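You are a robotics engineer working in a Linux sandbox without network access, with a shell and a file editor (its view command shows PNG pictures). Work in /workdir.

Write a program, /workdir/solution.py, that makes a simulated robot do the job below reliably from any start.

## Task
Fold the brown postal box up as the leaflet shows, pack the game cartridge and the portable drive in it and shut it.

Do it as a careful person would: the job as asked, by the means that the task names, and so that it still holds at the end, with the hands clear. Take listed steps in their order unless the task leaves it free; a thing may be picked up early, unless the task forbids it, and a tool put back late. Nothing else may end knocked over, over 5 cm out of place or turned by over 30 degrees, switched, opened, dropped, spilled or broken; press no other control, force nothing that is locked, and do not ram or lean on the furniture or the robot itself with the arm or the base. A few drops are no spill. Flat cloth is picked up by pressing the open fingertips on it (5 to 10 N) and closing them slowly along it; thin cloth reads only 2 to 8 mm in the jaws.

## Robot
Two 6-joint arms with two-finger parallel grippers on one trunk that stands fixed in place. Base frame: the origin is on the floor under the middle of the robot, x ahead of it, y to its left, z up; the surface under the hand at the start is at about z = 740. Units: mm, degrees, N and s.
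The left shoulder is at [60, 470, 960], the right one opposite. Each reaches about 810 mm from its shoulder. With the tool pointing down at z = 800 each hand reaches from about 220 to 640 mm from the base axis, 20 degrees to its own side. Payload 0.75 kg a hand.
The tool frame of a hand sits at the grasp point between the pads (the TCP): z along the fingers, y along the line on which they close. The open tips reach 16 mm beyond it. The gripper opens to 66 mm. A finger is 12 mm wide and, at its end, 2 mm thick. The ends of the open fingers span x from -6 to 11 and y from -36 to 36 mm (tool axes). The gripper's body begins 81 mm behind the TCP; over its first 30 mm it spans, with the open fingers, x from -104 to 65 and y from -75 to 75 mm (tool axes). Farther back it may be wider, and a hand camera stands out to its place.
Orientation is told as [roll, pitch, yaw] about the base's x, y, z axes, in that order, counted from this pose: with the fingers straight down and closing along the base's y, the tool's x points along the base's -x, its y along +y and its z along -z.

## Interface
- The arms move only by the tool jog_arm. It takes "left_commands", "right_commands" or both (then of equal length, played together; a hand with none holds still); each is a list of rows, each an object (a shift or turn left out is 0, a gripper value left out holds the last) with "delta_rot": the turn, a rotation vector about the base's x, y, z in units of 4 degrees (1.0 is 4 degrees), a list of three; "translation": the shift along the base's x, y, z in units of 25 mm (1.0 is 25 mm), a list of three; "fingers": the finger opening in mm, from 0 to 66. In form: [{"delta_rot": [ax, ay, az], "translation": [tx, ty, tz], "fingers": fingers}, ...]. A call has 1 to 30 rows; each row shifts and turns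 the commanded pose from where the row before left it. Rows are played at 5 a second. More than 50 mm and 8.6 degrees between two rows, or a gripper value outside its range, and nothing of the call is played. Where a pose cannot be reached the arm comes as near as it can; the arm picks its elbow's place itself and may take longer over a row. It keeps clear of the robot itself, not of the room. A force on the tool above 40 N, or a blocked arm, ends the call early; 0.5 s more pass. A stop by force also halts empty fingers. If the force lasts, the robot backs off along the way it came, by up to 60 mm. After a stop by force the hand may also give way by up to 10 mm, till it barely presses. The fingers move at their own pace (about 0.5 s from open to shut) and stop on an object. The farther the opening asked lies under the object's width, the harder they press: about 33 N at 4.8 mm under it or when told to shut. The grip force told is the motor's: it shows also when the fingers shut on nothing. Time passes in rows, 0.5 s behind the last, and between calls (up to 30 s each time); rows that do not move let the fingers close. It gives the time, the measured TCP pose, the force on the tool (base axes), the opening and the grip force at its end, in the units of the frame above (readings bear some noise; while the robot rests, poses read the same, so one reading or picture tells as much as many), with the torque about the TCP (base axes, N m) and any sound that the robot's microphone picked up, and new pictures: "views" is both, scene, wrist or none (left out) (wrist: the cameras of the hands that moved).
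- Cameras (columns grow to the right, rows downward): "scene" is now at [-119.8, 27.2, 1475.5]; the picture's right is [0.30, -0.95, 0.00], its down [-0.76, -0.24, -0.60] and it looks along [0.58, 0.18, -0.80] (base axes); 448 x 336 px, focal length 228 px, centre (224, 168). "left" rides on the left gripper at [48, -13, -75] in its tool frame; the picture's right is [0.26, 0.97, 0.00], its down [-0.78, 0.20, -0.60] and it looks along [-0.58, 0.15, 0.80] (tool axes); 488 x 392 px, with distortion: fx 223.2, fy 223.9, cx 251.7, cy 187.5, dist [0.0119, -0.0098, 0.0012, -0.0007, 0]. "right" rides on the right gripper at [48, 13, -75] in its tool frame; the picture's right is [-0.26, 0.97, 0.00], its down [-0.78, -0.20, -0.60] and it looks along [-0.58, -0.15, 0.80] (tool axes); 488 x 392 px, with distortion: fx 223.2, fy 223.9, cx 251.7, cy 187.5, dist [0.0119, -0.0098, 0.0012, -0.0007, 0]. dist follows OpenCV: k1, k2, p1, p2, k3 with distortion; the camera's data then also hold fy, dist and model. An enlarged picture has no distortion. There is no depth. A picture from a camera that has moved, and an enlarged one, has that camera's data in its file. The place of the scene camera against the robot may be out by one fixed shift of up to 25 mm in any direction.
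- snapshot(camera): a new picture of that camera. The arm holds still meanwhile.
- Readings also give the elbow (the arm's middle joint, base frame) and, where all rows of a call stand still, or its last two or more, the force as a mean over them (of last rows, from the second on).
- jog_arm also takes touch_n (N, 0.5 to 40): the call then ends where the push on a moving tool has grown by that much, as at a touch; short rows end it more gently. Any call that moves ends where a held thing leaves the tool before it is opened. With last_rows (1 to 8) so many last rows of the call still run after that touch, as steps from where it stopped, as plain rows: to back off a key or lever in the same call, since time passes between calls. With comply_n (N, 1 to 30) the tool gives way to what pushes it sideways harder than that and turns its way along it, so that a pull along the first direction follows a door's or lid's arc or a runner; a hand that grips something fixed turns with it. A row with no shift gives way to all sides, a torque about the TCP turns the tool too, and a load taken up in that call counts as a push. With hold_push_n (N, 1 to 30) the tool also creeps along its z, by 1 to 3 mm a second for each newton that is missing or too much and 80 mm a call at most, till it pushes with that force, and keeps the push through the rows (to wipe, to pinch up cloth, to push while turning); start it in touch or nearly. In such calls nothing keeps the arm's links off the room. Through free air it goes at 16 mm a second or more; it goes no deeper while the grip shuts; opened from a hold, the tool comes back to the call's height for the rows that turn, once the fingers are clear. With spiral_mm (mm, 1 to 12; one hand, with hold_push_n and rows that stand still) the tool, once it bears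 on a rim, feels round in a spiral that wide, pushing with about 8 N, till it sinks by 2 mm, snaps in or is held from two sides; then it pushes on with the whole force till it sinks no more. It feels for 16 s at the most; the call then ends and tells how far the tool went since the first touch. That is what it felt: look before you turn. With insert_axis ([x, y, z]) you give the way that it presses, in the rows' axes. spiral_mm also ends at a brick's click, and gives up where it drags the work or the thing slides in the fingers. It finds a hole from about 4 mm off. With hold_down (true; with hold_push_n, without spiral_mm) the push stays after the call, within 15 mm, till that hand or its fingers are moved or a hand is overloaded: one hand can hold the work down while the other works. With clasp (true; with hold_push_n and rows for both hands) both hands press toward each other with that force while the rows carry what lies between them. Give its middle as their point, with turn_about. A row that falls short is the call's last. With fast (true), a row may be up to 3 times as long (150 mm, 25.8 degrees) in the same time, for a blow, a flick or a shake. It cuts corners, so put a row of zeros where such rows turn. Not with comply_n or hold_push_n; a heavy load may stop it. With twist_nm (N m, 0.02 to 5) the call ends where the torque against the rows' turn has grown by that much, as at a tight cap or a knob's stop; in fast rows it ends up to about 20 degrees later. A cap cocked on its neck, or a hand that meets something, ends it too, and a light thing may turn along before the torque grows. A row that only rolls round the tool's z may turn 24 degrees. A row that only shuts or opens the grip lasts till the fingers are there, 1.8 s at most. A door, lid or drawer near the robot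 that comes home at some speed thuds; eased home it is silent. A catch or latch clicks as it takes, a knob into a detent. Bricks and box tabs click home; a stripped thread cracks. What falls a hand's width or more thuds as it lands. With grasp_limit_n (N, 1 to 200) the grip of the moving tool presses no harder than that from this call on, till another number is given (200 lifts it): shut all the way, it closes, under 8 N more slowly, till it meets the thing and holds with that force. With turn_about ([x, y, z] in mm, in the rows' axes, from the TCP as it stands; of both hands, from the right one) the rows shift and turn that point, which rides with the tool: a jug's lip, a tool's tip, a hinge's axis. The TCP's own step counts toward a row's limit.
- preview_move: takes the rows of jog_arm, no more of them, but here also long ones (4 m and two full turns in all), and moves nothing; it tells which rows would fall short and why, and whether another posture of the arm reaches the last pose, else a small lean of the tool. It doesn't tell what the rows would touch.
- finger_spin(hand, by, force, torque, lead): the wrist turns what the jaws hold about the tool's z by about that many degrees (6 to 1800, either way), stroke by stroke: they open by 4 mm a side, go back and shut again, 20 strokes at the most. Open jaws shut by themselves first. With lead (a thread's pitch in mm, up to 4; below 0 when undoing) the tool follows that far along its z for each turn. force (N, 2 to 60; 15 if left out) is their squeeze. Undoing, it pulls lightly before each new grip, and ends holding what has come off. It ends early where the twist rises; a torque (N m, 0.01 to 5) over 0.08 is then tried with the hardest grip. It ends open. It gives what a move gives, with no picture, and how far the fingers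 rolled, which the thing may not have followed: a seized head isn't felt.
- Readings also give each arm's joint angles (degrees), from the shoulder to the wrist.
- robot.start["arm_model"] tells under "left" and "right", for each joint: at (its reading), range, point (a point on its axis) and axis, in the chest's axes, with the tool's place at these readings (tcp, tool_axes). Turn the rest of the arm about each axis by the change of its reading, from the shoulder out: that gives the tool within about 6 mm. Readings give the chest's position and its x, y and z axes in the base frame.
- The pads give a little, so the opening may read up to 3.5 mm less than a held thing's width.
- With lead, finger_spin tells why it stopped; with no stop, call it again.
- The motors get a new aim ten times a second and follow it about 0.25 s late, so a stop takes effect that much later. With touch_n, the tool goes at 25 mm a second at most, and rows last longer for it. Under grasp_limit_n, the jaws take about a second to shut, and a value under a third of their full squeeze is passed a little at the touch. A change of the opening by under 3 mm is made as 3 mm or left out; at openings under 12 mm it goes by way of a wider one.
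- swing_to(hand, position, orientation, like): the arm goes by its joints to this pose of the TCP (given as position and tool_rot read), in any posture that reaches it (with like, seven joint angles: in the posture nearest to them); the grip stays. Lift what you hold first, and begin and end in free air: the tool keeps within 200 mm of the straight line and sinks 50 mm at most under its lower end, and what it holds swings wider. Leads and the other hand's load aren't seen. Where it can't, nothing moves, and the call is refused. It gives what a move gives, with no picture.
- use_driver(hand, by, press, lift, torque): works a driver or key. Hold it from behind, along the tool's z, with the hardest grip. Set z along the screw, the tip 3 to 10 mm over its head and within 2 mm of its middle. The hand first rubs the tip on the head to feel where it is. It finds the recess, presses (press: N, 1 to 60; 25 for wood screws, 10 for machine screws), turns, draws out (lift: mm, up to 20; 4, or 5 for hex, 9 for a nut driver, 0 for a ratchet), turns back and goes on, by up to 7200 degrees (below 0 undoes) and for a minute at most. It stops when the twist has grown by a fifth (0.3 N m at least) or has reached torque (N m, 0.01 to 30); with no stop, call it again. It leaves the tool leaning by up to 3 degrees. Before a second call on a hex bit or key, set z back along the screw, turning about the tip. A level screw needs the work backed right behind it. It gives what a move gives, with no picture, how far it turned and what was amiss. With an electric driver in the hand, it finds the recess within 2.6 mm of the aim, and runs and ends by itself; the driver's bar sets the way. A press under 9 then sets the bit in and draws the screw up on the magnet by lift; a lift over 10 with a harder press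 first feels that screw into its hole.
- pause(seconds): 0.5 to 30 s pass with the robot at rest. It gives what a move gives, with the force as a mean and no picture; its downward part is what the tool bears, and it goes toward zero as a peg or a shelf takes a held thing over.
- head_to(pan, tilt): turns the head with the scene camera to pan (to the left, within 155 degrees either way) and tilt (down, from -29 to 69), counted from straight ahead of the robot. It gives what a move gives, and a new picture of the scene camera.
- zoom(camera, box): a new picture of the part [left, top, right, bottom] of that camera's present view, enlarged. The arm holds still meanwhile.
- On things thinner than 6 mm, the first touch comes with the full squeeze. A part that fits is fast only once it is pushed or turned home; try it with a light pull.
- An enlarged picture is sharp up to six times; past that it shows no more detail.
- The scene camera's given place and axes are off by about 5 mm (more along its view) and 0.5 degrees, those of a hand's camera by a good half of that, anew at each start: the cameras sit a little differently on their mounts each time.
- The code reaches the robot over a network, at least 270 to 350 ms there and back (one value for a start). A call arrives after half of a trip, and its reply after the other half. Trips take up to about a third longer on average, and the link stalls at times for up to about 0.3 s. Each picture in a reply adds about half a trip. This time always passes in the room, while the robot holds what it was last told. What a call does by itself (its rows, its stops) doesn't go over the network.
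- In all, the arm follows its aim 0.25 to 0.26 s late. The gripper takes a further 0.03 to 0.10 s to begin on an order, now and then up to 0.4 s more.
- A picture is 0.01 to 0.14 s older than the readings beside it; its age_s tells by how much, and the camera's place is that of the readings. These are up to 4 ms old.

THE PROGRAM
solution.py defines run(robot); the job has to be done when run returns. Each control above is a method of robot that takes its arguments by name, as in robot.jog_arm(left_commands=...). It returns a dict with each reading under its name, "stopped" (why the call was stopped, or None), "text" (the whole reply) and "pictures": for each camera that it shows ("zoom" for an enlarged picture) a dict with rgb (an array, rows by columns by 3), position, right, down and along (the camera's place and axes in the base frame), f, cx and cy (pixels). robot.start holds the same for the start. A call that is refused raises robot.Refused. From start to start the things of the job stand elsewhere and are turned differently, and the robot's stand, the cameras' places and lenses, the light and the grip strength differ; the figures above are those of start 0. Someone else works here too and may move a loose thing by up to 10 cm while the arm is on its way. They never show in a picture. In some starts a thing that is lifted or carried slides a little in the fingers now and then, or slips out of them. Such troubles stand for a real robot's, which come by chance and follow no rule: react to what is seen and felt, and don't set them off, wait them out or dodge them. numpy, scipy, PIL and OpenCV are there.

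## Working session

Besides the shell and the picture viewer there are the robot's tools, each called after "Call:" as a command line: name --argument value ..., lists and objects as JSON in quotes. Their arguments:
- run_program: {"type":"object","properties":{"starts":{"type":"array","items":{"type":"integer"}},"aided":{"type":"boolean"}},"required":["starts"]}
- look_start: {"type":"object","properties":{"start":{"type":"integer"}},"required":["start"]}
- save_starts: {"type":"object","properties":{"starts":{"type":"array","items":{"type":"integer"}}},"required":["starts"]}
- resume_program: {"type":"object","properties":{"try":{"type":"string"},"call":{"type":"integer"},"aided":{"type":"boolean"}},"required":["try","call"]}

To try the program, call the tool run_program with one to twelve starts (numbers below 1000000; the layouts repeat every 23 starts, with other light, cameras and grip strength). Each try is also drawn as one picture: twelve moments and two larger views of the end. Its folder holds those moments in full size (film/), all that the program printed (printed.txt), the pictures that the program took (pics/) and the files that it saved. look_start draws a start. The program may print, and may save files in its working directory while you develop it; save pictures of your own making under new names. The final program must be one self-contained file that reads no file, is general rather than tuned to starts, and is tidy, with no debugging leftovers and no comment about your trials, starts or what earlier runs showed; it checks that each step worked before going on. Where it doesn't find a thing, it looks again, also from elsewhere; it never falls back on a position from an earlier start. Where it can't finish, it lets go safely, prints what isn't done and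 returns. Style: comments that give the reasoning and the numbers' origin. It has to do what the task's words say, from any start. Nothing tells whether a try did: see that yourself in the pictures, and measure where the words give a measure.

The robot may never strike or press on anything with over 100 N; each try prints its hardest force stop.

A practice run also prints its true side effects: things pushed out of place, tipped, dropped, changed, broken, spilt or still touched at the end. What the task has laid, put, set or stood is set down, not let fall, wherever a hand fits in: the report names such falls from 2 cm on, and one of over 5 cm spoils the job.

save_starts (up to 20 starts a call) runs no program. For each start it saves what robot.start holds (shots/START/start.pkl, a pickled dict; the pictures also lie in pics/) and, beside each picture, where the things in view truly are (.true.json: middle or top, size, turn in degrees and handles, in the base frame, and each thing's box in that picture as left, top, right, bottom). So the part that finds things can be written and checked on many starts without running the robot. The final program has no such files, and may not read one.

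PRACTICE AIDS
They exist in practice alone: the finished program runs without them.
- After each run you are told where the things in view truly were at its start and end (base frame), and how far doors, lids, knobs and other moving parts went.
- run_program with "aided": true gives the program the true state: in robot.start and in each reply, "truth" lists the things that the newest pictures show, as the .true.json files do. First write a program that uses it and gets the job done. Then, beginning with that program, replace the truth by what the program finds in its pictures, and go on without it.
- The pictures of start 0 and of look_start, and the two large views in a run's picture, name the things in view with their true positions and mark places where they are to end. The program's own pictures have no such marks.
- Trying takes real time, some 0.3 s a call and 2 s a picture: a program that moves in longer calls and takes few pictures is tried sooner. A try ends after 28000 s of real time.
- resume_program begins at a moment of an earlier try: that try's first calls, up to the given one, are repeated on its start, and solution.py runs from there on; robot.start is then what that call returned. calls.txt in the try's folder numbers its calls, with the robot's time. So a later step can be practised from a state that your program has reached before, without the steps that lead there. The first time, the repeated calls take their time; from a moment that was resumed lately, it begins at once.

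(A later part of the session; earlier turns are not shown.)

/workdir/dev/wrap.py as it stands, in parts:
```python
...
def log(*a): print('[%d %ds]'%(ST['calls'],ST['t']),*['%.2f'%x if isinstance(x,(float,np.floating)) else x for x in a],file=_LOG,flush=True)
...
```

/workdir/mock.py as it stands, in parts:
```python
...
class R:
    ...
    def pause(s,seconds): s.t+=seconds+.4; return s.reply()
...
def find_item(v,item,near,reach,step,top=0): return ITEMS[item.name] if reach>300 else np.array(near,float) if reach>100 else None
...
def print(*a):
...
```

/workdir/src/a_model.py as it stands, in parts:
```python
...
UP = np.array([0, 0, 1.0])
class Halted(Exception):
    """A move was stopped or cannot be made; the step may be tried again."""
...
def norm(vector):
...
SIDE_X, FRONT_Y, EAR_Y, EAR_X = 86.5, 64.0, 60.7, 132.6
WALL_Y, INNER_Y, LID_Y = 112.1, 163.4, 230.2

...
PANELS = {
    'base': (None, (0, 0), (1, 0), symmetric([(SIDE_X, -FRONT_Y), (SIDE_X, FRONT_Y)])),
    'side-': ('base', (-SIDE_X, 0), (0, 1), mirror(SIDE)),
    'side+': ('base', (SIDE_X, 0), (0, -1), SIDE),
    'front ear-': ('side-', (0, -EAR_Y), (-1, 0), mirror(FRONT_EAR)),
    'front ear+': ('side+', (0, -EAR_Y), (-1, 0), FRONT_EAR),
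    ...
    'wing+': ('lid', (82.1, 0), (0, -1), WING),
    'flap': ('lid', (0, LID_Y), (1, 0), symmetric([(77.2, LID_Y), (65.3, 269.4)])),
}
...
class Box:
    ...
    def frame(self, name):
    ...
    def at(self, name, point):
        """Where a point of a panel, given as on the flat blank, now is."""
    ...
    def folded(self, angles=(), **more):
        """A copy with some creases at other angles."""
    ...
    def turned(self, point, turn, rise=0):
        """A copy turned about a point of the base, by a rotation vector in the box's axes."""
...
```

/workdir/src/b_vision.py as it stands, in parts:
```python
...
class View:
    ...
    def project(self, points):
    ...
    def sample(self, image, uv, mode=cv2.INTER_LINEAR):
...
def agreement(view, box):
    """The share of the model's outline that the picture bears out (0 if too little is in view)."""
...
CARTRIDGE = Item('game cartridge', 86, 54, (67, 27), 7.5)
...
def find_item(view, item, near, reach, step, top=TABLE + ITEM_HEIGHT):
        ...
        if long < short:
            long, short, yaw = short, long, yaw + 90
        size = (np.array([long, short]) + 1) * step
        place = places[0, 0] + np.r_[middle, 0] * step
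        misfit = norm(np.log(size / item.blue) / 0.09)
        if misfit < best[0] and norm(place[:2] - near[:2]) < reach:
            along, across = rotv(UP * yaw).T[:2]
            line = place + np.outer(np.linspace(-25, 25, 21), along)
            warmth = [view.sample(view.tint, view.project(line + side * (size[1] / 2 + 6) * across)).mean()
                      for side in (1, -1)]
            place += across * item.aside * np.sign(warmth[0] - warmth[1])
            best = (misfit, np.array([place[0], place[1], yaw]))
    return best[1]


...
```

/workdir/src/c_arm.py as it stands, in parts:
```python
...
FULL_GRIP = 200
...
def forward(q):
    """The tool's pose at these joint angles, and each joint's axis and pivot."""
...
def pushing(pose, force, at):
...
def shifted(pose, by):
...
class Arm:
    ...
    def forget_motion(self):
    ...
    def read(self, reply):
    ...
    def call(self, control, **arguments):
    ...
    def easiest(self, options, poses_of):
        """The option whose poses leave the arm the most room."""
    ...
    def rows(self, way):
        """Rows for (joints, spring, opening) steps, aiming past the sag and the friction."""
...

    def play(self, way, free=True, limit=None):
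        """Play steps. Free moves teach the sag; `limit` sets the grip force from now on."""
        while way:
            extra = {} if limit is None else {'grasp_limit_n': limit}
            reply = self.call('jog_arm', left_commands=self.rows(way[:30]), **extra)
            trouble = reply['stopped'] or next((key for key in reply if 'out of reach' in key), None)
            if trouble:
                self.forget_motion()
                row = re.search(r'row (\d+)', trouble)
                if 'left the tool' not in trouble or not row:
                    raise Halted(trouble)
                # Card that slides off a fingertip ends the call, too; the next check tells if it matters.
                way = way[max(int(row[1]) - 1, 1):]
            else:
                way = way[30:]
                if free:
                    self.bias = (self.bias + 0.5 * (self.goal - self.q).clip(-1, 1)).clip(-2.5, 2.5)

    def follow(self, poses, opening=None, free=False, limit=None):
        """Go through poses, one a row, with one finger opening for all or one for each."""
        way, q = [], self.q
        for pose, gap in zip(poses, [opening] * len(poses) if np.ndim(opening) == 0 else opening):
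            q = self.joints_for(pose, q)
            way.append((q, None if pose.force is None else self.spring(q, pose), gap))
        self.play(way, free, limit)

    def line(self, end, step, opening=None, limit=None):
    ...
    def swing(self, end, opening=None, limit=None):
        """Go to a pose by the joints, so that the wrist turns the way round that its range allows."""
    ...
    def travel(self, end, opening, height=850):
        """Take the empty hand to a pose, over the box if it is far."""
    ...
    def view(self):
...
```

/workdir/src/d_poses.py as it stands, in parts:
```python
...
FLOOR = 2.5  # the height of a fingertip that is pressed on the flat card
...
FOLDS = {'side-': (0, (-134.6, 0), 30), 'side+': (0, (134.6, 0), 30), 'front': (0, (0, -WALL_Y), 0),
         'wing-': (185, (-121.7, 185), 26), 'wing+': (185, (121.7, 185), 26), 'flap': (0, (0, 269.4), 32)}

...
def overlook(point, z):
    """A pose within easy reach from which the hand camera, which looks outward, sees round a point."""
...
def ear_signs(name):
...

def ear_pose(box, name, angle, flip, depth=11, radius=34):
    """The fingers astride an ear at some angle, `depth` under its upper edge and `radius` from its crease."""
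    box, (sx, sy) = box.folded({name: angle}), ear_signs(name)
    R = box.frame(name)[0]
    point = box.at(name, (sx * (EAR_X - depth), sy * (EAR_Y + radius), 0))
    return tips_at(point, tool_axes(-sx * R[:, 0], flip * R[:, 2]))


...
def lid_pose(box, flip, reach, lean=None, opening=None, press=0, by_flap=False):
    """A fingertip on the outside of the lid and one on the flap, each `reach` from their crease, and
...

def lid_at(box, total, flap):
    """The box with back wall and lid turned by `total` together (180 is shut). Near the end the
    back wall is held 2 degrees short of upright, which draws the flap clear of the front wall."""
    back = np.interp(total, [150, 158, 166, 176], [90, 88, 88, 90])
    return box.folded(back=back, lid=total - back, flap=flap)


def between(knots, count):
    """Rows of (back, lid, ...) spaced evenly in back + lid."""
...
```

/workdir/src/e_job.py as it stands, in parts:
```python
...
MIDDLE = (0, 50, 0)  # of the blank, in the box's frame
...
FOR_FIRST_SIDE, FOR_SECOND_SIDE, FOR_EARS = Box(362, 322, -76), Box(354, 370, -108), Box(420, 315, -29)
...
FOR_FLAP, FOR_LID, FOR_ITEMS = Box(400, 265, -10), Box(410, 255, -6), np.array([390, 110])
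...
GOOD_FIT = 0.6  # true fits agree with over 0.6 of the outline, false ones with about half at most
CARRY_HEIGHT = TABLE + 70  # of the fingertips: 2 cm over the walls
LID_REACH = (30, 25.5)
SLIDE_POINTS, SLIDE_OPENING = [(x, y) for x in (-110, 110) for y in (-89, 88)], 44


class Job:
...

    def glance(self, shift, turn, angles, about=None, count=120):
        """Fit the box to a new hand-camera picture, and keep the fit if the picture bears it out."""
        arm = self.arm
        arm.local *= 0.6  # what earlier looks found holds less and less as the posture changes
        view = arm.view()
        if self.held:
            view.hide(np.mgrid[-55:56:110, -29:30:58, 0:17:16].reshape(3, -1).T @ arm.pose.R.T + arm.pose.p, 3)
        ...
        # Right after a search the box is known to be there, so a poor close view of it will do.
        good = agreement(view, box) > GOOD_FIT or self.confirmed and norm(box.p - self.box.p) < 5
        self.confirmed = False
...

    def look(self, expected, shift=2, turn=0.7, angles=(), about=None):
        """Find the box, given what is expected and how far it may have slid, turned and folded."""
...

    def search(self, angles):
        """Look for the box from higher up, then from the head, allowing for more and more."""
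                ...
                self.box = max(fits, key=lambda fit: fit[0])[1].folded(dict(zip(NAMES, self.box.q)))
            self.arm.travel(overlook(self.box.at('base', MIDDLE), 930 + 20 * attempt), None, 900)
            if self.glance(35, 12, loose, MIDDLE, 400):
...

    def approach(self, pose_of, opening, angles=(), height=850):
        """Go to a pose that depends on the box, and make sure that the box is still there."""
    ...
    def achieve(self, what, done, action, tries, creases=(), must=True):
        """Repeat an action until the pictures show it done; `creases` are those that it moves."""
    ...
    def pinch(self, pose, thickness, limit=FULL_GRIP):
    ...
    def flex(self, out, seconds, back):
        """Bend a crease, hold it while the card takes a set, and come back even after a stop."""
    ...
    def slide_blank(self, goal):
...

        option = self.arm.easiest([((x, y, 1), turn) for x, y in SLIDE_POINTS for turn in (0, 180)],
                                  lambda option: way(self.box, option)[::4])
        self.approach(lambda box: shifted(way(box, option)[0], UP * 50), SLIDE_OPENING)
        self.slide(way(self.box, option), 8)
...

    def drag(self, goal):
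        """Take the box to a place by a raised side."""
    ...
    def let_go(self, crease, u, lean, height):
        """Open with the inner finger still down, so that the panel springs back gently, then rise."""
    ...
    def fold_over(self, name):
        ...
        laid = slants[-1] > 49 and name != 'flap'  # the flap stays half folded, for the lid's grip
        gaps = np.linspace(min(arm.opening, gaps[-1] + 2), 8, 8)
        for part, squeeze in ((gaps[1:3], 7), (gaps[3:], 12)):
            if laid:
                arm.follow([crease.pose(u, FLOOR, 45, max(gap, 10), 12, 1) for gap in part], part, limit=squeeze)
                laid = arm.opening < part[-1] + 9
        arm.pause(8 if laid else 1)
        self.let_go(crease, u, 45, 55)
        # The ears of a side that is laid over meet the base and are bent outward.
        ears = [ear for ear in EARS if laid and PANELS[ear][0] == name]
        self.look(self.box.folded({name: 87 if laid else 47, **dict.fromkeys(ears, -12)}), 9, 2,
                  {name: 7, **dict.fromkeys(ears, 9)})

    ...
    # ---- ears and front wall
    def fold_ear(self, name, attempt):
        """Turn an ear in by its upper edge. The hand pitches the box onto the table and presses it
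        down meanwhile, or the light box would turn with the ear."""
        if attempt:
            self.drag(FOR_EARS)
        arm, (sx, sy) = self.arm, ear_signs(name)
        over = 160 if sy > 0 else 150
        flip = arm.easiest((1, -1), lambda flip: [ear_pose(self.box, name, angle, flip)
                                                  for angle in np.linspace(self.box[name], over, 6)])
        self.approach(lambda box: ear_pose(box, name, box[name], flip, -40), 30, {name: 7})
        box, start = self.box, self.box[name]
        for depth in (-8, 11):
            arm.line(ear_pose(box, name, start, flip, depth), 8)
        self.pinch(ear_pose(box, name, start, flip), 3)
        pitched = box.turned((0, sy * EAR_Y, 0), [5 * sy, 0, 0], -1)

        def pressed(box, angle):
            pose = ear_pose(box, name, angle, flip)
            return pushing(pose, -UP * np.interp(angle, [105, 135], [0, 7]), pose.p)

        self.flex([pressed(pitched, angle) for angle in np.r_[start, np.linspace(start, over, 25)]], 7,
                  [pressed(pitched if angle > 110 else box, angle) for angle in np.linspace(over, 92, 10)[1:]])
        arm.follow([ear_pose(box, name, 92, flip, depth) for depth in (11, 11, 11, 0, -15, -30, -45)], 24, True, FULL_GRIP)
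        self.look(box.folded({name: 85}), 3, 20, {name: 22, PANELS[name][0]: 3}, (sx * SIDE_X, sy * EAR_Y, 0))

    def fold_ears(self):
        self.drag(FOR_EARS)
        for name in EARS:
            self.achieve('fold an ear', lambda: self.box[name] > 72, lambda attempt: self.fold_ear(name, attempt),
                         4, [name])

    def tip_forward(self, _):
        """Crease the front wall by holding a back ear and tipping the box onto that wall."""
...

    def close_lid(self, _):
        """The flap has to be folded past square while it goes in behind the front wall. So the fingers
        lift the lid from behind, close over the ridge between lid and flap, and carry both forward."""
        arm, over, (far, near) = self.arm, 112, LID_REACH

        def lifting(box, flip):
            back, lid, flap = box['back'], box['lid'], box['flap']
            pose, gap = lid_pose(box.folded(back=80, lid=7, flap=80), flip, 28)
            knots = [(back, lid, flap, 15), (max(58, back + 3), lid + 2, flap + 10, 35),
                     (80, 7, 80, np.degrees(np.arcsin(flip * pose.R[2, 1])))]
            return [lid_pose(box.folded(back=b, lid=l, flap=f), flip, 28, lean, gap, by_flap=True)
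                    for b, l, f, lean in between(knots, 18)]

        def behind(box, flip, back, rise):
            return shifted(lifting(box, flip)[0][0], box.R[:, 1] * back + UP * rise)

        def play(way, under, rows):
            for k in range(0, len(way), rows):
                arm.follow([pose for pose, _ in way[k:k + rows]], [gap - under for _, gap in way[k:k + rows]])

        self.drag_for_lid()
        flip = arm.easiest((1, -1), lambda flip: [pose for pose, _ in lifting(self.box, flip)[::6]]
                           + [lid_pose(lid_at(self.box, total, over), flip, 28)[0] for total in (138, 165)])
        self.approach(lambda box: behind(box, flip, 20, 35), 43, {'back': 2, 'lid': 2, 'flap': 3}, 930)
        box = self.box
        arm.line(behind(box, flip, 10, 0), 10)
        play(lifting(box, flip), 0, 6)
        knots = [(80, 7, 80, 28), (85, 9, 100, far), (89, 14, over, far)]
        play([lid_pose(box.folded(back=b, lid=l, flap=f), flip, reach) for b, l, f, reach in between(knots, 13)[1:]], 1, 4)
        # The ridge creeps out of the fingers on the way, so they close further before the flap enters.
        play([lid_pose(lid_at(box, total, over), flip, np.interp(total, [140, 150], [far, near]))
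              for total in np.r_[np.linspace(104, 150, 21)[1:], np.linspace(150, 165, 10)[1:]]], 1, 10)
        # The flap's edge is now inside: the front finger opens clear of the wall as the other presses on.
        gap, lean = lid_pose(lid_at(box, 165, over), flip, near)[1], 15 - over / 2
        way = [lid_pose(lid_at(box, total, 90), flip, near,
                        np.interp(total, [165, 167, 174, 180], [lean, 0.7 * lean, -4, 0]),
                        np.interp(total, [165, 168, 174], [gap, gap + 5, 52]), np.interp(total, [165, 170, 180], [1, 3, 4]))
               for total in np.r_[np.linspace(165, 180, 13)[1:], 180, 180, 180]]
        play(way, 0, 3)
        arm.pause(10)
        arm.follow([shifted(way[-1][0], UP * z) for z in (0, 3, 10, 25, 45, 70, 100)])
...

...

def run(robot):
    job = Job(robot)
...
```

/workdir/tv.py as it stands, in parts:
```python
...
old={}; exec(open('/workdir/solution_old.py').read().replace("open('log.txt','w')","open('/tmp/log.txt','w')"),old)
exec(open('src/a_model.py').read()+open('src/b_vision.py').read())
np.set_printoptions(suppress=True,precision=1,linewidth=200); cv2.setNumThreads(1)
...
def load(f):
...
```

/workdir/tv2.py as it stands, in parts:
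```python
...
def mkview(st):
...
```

View /tmp/m.png

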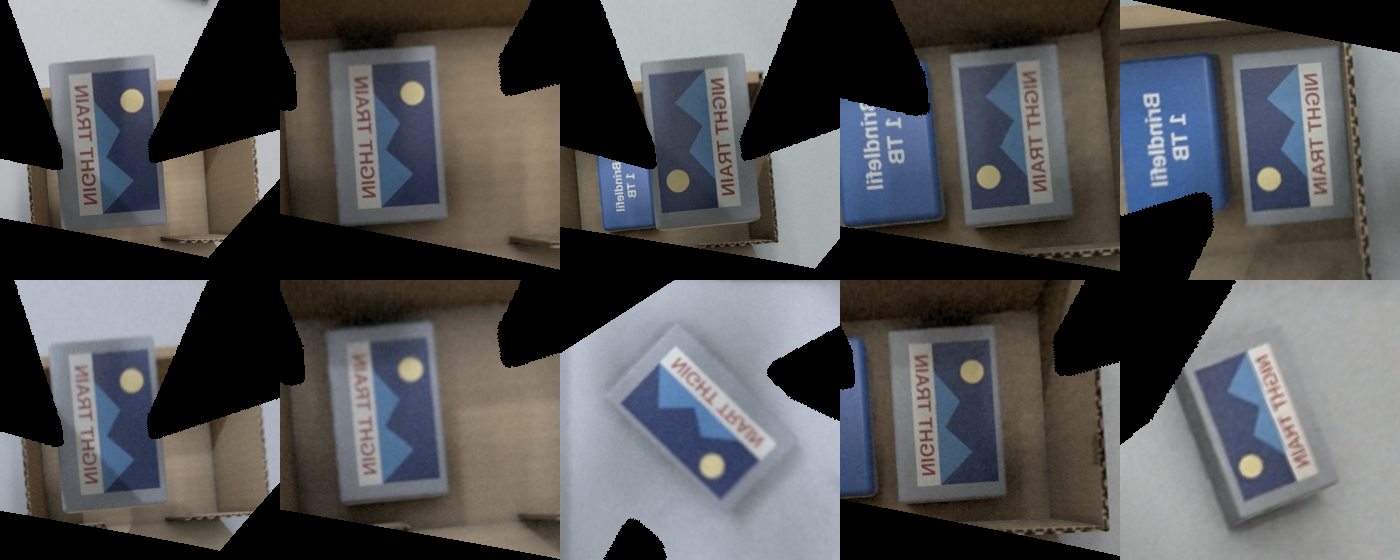

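```bash
cd /workdir && cp -r src src_080 && cat > /tmp/ed.py <<'EOF'
def sub(f,a,b):
    s=open(f).read(); assert s.count(a)==1,(f,a,s.count(a)); open(f,'w').write(s.replace(a,b))
def cut(f,a,b,new):
    s=open(f).read(); assert s.count(a)==1,(a,s.count(a)); i=s.index(a); j=s.index(b,i) if b else len(s); open(f,'w').write(s[:i]+new+s[j:])
A,B,C,D,E=['src/'+n+'.py' for n in('a_model','b_vision','c_arm','d_poses','e_job')]
EOF
python3 - <<'EOF'
exec(open('/tmp/ed.py').read())
cut(B,'            warmth = [view.sample','            best = (misfit','''            # The strip is redder than the bare case opposite, and the picture is lighter beside it.
            mean = lambda image, by: view.sample(image, view.project(line + by * across)).mean()
            strip = [mean(view.tint, side * (size[1] / 2 + 3)) + np.log(mean(view.grey, side * (size[1] / 2 - 4)) + 1) / 2
                     for side in (1, -1)]
            place += across * item.aside * np.sign(strip[0] - strip[1])
''')
cut(C,'    def play(self, way, free','    def follow(','''    def play(self, way, free=True, limit=None):
        """Play steps. Free moves teach the sag; `limit` sets the grip force from now on."""
        while way:
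            extra = {} if limit is None else {'grasp_limit_n': limit}
            path = [self.q, self.q] + [step[0] for step in way]
            reply = self.call('jog_arm', left_commands=self.rows(way[:30]), **extra)
            trouble = reply['stopped'] or next((key for key in reply if 'out of reach' in key), None)
            if trouble:
                found = re.search(r'row (\\d+).*left the tool', trouble)
                if not found:
                    self.forget_motion()
                    raise Halted(trouble)
                # Card that shifts on a fingertip ends the call, too; the next check tells if it matters.
                # The command is now where the hand was at that moment, a row and a half behind.
                row = min(int(found[1]), len(way))
                self.command, self.pressing = forward((path[row - 1] + path[row]) / 2)[0], False
                way = way[min(row, len(way) - 1) or 1:]
            else:
                way = way[30:]
                if free:
                    self.bias = (self.bias + 0.5 * (self.goal - self.q).clip(-1, 1)).clip(-2.5, 2.5)

''')
cut(D,'def lid_at(',None,'''def lid_at(box, total, flap):
    """The box with back wall and lid turned on to `total` together (180 is shut). The back wall takes
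    most of the turn, the more so while the lid's crease is unbroken. Near the end it is held 2 degrees
    short of upright, which draws the flap clear of the front wall."""
    back = box['back'] + (0.83 if box['lid'] < 10 else 0.7) * (total - box['back'] - box['lid'])
    back = min(back, np.interp(total, [150, 158, 166, 176], [90, 88, 88, 90]))
    return box.folded(back=back, lid=total - back, flap=flap)
''')
sub(D,'def ear_pose(box, name, angle, flip, depth=11, radius=34):','def ear_pose(box, name, angle, flip, depth, radius):')
sub(E,'''LID_REACH = (30, 25.5)
SLIDE_POINTS, SLIDE_OPENING = [(x, y) for x in (-110, 110) for y in (-89, 88)], 44
''','''EAR_WAYS = [(19, 39, 5, 105, 7), (19, 39, 8, 105, 7), (19, 39, 5, 70, 8)]
''')
sub(E,'''        option = self.arm.easiest([((x, y, 1), turn) for x, y in SLIDE_POINTS for turn in (0, 180)],''','''        option = self.arm.easiest([((x, y, 1), turn) for x in (-110, 110) for y in (-89, 88) for turn in (0, 180)],''')
sub(E,'UP * 50), SLIDE_OPENING)','UP * 50), 44)')
sub(E,'def glance(self, shift, turn, angles, about=None, count=120):','def glance(self, shift, turn, angles, about=None, count=120, enough=GOOD_FIT):')
sub(E,'agreement(view, box) > GOOD_FIT or self.confirmed','agreement(view, box) > enough or self.confirmed')
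sub(E,'''    def search(self, angles):''','''    def headroom(self):
        """A height at which the hand passes well over the box, even with the lid up."""
        return max(930, *(self.box.at('flap', (0, y, 0))[2] + 65 for y in (LID_Y, FLAP_Y)))

    def search(self, angles):''')
sub(E,'''            self.arm.travel(overlook(self.box.at('base', MIDDLE), 930 + 20 * attempt), None, 900)''','''            height = self.headroom() + 20 * attempt
            self.arm.travel(overlook(self.box.at('base', MIDDLE), height), None, height - 30)''')
sub(A,'WALL_Y, INNER_Y, LID_Y = 112.1, 163.4, 230.2','WALL_Y, INNER_Y, LID_Y, FLAP_Y = 112.1, 163.4, 230.2, 269.4')
sub(A,'(65.3, 269.4)','(65.3, FLAP_Y)'); sub(D,'(0, 269.4)','(0, FLAP_Y)')
cut(E,'''        gaps = np.linspace(min(arm.opening, gaps[-1] + 2), 8, 8)''','''        # The ears of a side that is laid''','''        gaps = np.linspace(min(arm.opening, gaps[-1] + 2), 8, 8)
        # Closed and at 45 degrees, the gripper's body would hook under the edge of the opposite side.
        lean = lambda gap: np.interp(gap, [10, 30], [39 if name.startswith('side') else 45, 45])
        for part, squeeze in ((gaps[1:3], 7), (gaps[3:], 12)):
            if laid:
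                arm.follow([crease.pose(u, FLOOR, lean(gap), max(gap, 10), 12, 1) for gap in part], part, limit=squeeze)
                laid = arm.opening < part[-1] + 9
        arm.pause(8 if laid else 1)
        self.let_go(crease, u, lean(arm.opening), 55)
''')
cut(E,'''    def fold_ear(self, name, attempt):''','''    def fold_ears(self):''','''    def fold_ear(self, name, attempt):
        """Turn an ear in by its upper edge. The hand pitches the box onto the table and presses it
        down meanwhile, or the light box would turn with the ear."""
        if attempt:
            self.drag(FOR_EARS)
        arm, (sx, sy) = self.arm, ear_signs(name)
        over = 158 if sy > 0 else 150
        deep, radius, pitch, begin, press = EAR_WAYS[attempt % len(EAR_WAYS)]
        astride = lambda box, angle, flip, depth: ear_pose(box, name, angle, flip, depth, radius)
        flip = arm.easiest((1, -1), lambda flip: [astride(self.box, angle, flip, deep)
                                                  for angle in np.linspace(self.box[name], over, 6)])
        self.approach(lambda box: astride(box, box[name], flip, -40), 30, {name: 7})
        box, start = self.box, self.box[name]
        for depth in (-8, deep):
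            arm.line(astride(box, start, flip, depth), 8)
        self.pinch(astride(box, start, flip, deep), 3)
        pitched = box.turned((0, sy * EAR_Y, 0), [pitch * sy, 0, 0], -1)

        def pressed(box, angle):
            pose = astride(box, angle, flip, deep)
            return pushing(pose, -UP * np.interp(angle, [begin, begin + 30], [0, press]), pose.p)

        self.flex([pressed(pitched, angle) for angle in np.r_[start, np.linspace(start, over, 25)]], 7,
                  [pressed(pitched if angle > 110 else box, angle) for angle in np.linspace(over, 92, 10)[1:]])
        arm.follow([astride(box, 92, flip, depth) for depth in (deep, deep, deep, 8, -5, -18, -32, -45)], 24, True, FULL_GRIP)
        self.look(box.folded({name: 85}), 3, 20, {name: 22, PANELS[name][0]: 3}, (sx * SIDE_X, sy * EAR_Y, 0))

''')
sub(E,'''                         4, [name])

    def tip_forward''','''                         7, [name])

    def tip_forward''')
cut(E,'    def close_lid(self, _):','def run(robot)','''    def close_lid(self, _):
        """The flap has to be folded past square while it goes in behind the front wall. So the fingers
        lift the lid from behind, close over the ridge between lid and flap, and carry both forward.
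        The ridge creeps out of the fingers unless the flap is folded beyond about 105 degrees."""
        arm, reach, over, wide = self.arm, 29, 130, 46
        upright = lambda box: max(87, box['back'] + box['lid'] + 3)

        def lifting(box, flip):
            totals = np.linspace(box['back'] + box['lid'], upright(box), 18)
            leans = np.minimum(np.interp(totals, [42, 60, 87], [15, 35, 53]), 140 - totals)
            return [lid_pose(lid_at(box, total, flap), flip, reach - 1, lean, wide, by_flap=True)
                    for total, flap, lean in zip(totals, np.linspace(box['flap'], 80, 18), leans)]

        def behind(box, flip, off, rise):
            outward = -box.frame('flap')[0][:, 2]
            return shifted(lifting(box, flip)[0][0], outward * off + box.R[:, 1] * 4 + UP * rise)

        def holding(box, flip, totals):
            return [lid_pose(lid_at(box, total, over), flip, reach) for total in totals]

        def play(way, rows):
            # The gripper makes no step under 3 mm truly, so the openings keep to such steps.
            gaps = [wide + 3.3 * round((gap - 1 - wide) / 3.3) for _, gap in way]
            for k in range(0, len(way), rows):
                arm.follow([pose for pose, _ in way[k:k + rows]], gaps[k:k + rows])

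        if norm(self.box.p - FOR_LID.p) > 45 and self.box['lid'] < 10:
            self.drag(FOR_LID)
        flip = arm.easiest((1, -1), lambda flip: [pose for pose, _ in lifting(self.box, flip)[::6]
                                                  + holding(self.box, flip, (138, 165))])
        self.approach(lambda box: behind(box, flip, 16, 35), wide - 4, {'back': 2, 'lid': 2, 'flap': 3}, self.headroom())
        box = self.box
        arm.line(behind(box, flip, 7, 0), 10)
        play(lifting(box, flip), 6)
        totals = upright(box) + np.linspace(0, 16, 13)[1:]
        play([lid_pose(lid_at(box, total, flap), flip, reach)
              for total, flap in zip(totals, np.linspace(80, over, 13)[1:])], 4)
        play(holding(box, flip, np.linspace(totals[-1], 152, 21)[1:]), 10)
        gripped = arm.squeeze > 0.8  # the flap pushes the fingers apart with 2 to 4 N
        if gripped:
            play(holding(box, flip, np.linspace(152, 165, 9)[1:]), 8)
            # The flap's edge is now inside. The front finger lets it spring against the wall and
            # passes 10 mm over that; then the other one presses the lid home.
            way = [(165, -44, 28), (165, -38, 29), (165, -31, 31), (165, -25, 33), (165, -20, 37), (165.5, -15, 42),
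                   (166, -12, 47), (167, -10, 53), (169, -8, 53), (172, -5, 53), (175, -3, 53), (178, -1, 53)]
            play([lid_pose(lid_at(box, total, 90), flip, reach, lean, gap, np.interp(total, [165, 170, 180], [0, 3, 4]))
                  for total, lean, gap in way + [(180, 0, 53)] * 4], 4)
            arm.pause(10)
        # An open lid follows the fingers up, so they go right over it before the hand looks.
        here = arm.pose
        arm.follow([shifted(here, UP * z) for z in (2, 5, 12, 25)], 53)
        arm.line(shifted(here, box.R[:, 1] * 40 + UP * (985 - here.p[2])), 18)
        arm.swing(overlook(box.at('base', MIDDLE), 985))
        self.box = lid_at(box, 180, 90)
        if not (gripped and self.glance(35, 12, {'back': 3, 'lid': 6}, MIDDLE, 400, 0.85)):
            self.box = box.folded(back=48, lid=48 if gripped else 32, flap=45 if gripped else 70)
            self.search({'back': 8, 'lid': 10, 'flap': 18})

    def shut(self):
        self.achieve('shut the lid', lambda: self.box['back'] + self.box['lid'] > 170, self.close_lid, 3,
                     ['back', 'lid', 'flap'])


''')
EOF
cat > /tmp/ti.py <<'EOF'
exec(open('tv2.py').read())
import re
for f in sorted(glob.glob('runs/080_start*/i*_g.pkl')+glob.glob('runs/079_start*/i*_g.pkl')):
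    d=pickle.load(open(f,'rb')); v=mkview(d['view']); a=list(d['args']); a[0]=CARTRIDGE
    o=find_item(v,*a); t=d['true']
    e=lambda o: None if o is None or t is None else np.r_[o[:2]-t[:2],(o[2]-t[3]+90)%180-90]
    if o is None or d['out'] is None or norm(o[:2]-d['out'][:2])>3 or a[2]<100: print(f[5:],a[2],e(d['out']),e(o))
EOF
OMP_NUM_THREADS=1 python3 /tmp/ti.py; cat mock.py
```

```text
079_start1/i034_g.pkl 130 None [-10.2 -10.7  -1. ]
079_start5/i032_g.pkl 130 None [-7.8  1.6 -0.3]
080_start0/i380_g.pkl 40 [10.2  5.2 -0. ] [-4.7  6.5 -0. ]
080_start0/i386_g.pkl 130 [10.5  7.9 -0.4] [-4.5  9.1 -0.4]
080_start1/i423_g.pkl 40 [-6.3 -0.  -0. ] [-6.3 -0.  -0. ]
080_start1/i429_g.pkl 130 [10.8  2.  -1.1] [-4.1  3.1 -1.1]
080_start14/i403_g.pkl 40 [19.8  8.6  1.2] [4.8 9.6 1.2]
080_start14/i409_g.pkl 130 [21.4 14.6  0.2] [ 6.5 15.8  0.2]
080_start17/i350_g.pkl 40 [ 9.2 -6.5 -0.8] [-5.8 -5.5 -0.8]
080_start17/i356_g.pkl 130 [ 9.4 -1.7 -1.4] [-5.5 -0.5 -1.4]
080_start18/i413_g.pkl 40 [13.7 -3.  -0.7] [-1.2 -1.5 -0.7]
080_start18/i419_g.pkl 130 [13.8  4.4 -0. ] [-1.1  6.  -0. ]
080_start21/i355_g.pkl 40 [21.3  9.6  0.3] [ 6.4 11.1  0.3]
080_start21/i361_g.pkl 130 [21.4 14.6  0.8] [ 6.5 16.   0.8]
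080_start22/i391_g.pkl 40 [-21.6 -16.9  -1.3] [ -6.6 -17.5  -1.3]
080_start22/i397_g.pkl 130 [-22.4 -18.2  -1.3] [ -7.4 -18.8  -1.3]
080_start3/i380_g.pkl 40 [6.7 4.6 5. ] [6.7 4.6 5. ]
080_start3/i386_g.pkl 130 [-9.8  5.8  0.4] [5.2 4.6 0.4]
080_start5/i424_g.pkl 40 None None
080_start5/i430_g.pkl 130 [-25.5   3.4  -0.2] [-10.6   2.1  -0.2]
080_start5/i449_g.pkl 130 [-26.8   4.    0. ] [-11.9   2.7   0. ]
080_start6/i435_g.pkl 40 [20.7  5.4  0.3] [5.8 6.9 0.3]
080_start6/i441_g.pkl 130 [21.5  9.2  0.3] [ 6.6 10.7  0.3]
080_start9/i414_g.pkl 40 [-1.1  1.5  6. ] [-1.1  1.5  6. ]
080_start9/i420_g.pkl 130 [-19.6   3.6   0.3] [-4.7  2.1  0.3]
import sys,glob,pickle,json,traceback,time
exec(''.join(open(f).read()+'\n' for f in sorted(glob.glob('src/*.py'))))
class R:
    class Refused(Exception): pass
    def __init__(s,start): s.start=start; s.t=0; s.n=0; s.g=66
    def reply(s):
        a=JOB.arm; q=a.goal; p=forward(q)[0]
        if (q<JOINT_MIN).any() or (q>JOINT_MAX).any(): print('  limit',q.round(),[f.name for f in traceback.extract_stack()][-9:-3])
        s.n+=1; fn=[f.name for f in traceback.extract_stack()]; g=s.g
        if g<2.2: g=9 if 'tip_back' in fn else 45 if 'prise' in fn else 52 if 'carry' in fn else 2.2
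        return {'stopped':None,'left_position':p.p,'left_tool_rot':Rotation.from_matrix(p.R@DOWN).as_euler('xyz',degrees=True),'left_joint angles':np.insert(q*JOINT_SIGNS,2,0),'left_gripper_width':g,'left_gripper_force':10,'heard':'click, click' if 'seat_tabs' in fn else None,'pictures':{'scene':None,'left':None}}
    def jog_arm(s,left_commands=(),right_commands=(),**k):
        json.dumps([left_commands,right_commands,k]); assert 0<len(left_commands)+len(right_commands)<=30
        for r in left_commands:
            s.g=r.get('fingers',s.g); assert norm(r['translation'])<2 and norm(r['delta_rot'])<2.15
        s.t+=.2*len(left_commands)+.9; return s.reply()
    def pause(s,seconds): s.t+=seconds+.4; return s.reply()
    def swing_to(s,**k): json.dumps(k); s.t+=1.1; return s.reply()
    def head_to(s,**k): return s.reply()
class V:
    def hide(s,*a): pass
def _view(s): s.robot.t+=.5; s.robot.n+=1; return V()
Arm.view=_view; Job.scene=lambda s:(s.arm.travel(PARK,None),V())[1]
locate=lambda v,b,*a:(b,np.zeros(6),1); agreement=lambda v,b:1; find_blank=lambda v:BOX
def _cal(s,b): s.box=b; return True
Job.calibrate=_cal
def find_item(v,item,near,reach,step,top=0): return ITEMS[item.name] if reach>300 else np.array(near,float) if reach>100 else None
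_J=Job.__init__
def init(s,r):
    global JOB; JOB=s; _J(s,r)
Job.__init__=init
_p=print
def print(*a):
    if a[0]!='Done:': _p(*a)
for st in map(int,sys.argv[1:]):
    T={t['name']:t for f in glob.glob(f'shots/{st}/pics/*.true.json') for t in json.load(open(f))['things']}; b=T['brown postal box']; BOX=Box(*b['centre'][:2],b['yaw'])
    ITEMS={n:np.array([*T[n]['centre'][:2],T[n]['yaw']]) if n in T else np.array([400,50,0.]) for n in('game cartridge','portable drive')}
    r=R(pickle.load(open(f'shots/{st}/start.pkl','rb'))); t=time.time(); run(r); _p(st,'calls',r.n,'sim %.0f'%r.t,'cpu %.0f'%(time.time()-t))
```

```bash
cd /workdir; wc -l src/*.py; cat dev/f1.py; cat mock.py | head -120
```

```text
  237 src/a_model.py
  412 src/b_vision.py
  290 src/c_arm.py
  112 src/d_poses.py
  780 src/e_job.py
 1831 total
VIEWS={'close_lid':['back','lid','flap','wing-','wing+'],'roll':['front','top','inner']}
def setup(robot):
    global LID_REACH
    b,q=tstate(); k=int(abs(b['centre'][0])+abs(b['centre'][1]))%3 if b else 0
    LID_REACH=[(30,25.5),(28,25),(28,28)][k]; log('LID',LID_REACH)
import sys,glob,pickle,json,traceback,time
exec(''.join(open(f).read()+'\n' for f in sorted(glob.glob('src/*.py'))))
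class R:
    class Refused(Exception): pass
    def __init__(s,start): s.start=start; s.t=0; s.n=0; s.g=66
    def reply(s):
        a=JOB.arm; q=a.goal; p=forward(q)[0]
        if (q<JOINT_MIN).any() or (q>JOINT_MAX).any(): print('  limit',q.round(),[f.name for f in traceback.extract_stack()][-9:-3])
        s.n+=1; fn=[f.name for f in traceback.extract_stack()]; g=s.g
        if g<2.2: g=9 if 'tip_back' in fn else 45 if 'prise' in fn else 52 if 'carry' in fn else 2.2
        return {'stopped':None,'left_position':p.p,'left_tool_rot':Rotation.from_matrix(p.R@DOWN).as_euler('xyz',degrees=True),'left_joint angles':np.insert(q*JOINT_SIGNS,2,0),'left_gripper_width':g,'left_gripper_force':10,'heard':'click, click' if 'seat_tabs' in fn else None,'pictures':{'scene':None,'left':None}}
    def jog_arm(s,left_commands=(),right_commands=(),**k):
        json.dumps([left_commands,right_commands,k]); assert 0<len(left_commands)+len(right_commands)<=30
        for r in left_commands:
            s.g=r.get('fingers',s.g); assert norm(r['translation'])<2 and norm(r['delta_rot'])<2.15
        s.t+=.2*len(left_commands)+.9; return s.reply()
    def pause(s,seconds): s.t+=seconds+.4; return s.reply()
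    def swing_to(s,**k): json.dumps(k); s.t+=1.1; return s.reply()
    def head_to(s,**k): return s.reply()
class V:
    def hide(s,*a): pass
def _view(s): s.robot.t+=.5; s.robot.n+=1; return V()
Arm.view=_view; Job.scene=lambda s:(s.arm.travel(PARK,None),V())[1]
locate=lambda v,b,*a:(b,np.zeros(6),1); agreement=lambda v,b:1; find_blank=lambda v:BOX
def _cal(s,b): s.box=b; return True
Job.calibrate=_cal
def find_item(v,item,near,reach,step,top=0): return ITEMS[item.name] if reach>300 else np.array(near,float) if reach>100 else None
_J=Job.__init__
def init(s,r):
    global JOB; JOB=s; _J(s,r)
Job.__init__=init
_p=print
def print(*a):
    if a[0]!='Done:': _p(*a)
for st in map(int,sys.argv[1:]):
    T={t['name']:t for f in glob.glob(f'shots/{st}/pics/*.true.json') for t in json.load(open(f))['things']}; b=T['brown postal box']; BOX=Box(*b['centre'][:2],b['yaw'])
    ITEMS={n:np.array([*T[n]['centre'][:2],T[n]['yaw']]) if n in T else np.array([400,50,0.]) for n in('game cartridge','portable drive')}
    r=R(pickle.load(open(f'shots/{st}/start.pkl','rb'))); t=time.time(); run(r); _p(st,'calls',r.n,'sim %.0f'%r.t,'cpu %.0f'%(time.time()-t))
```

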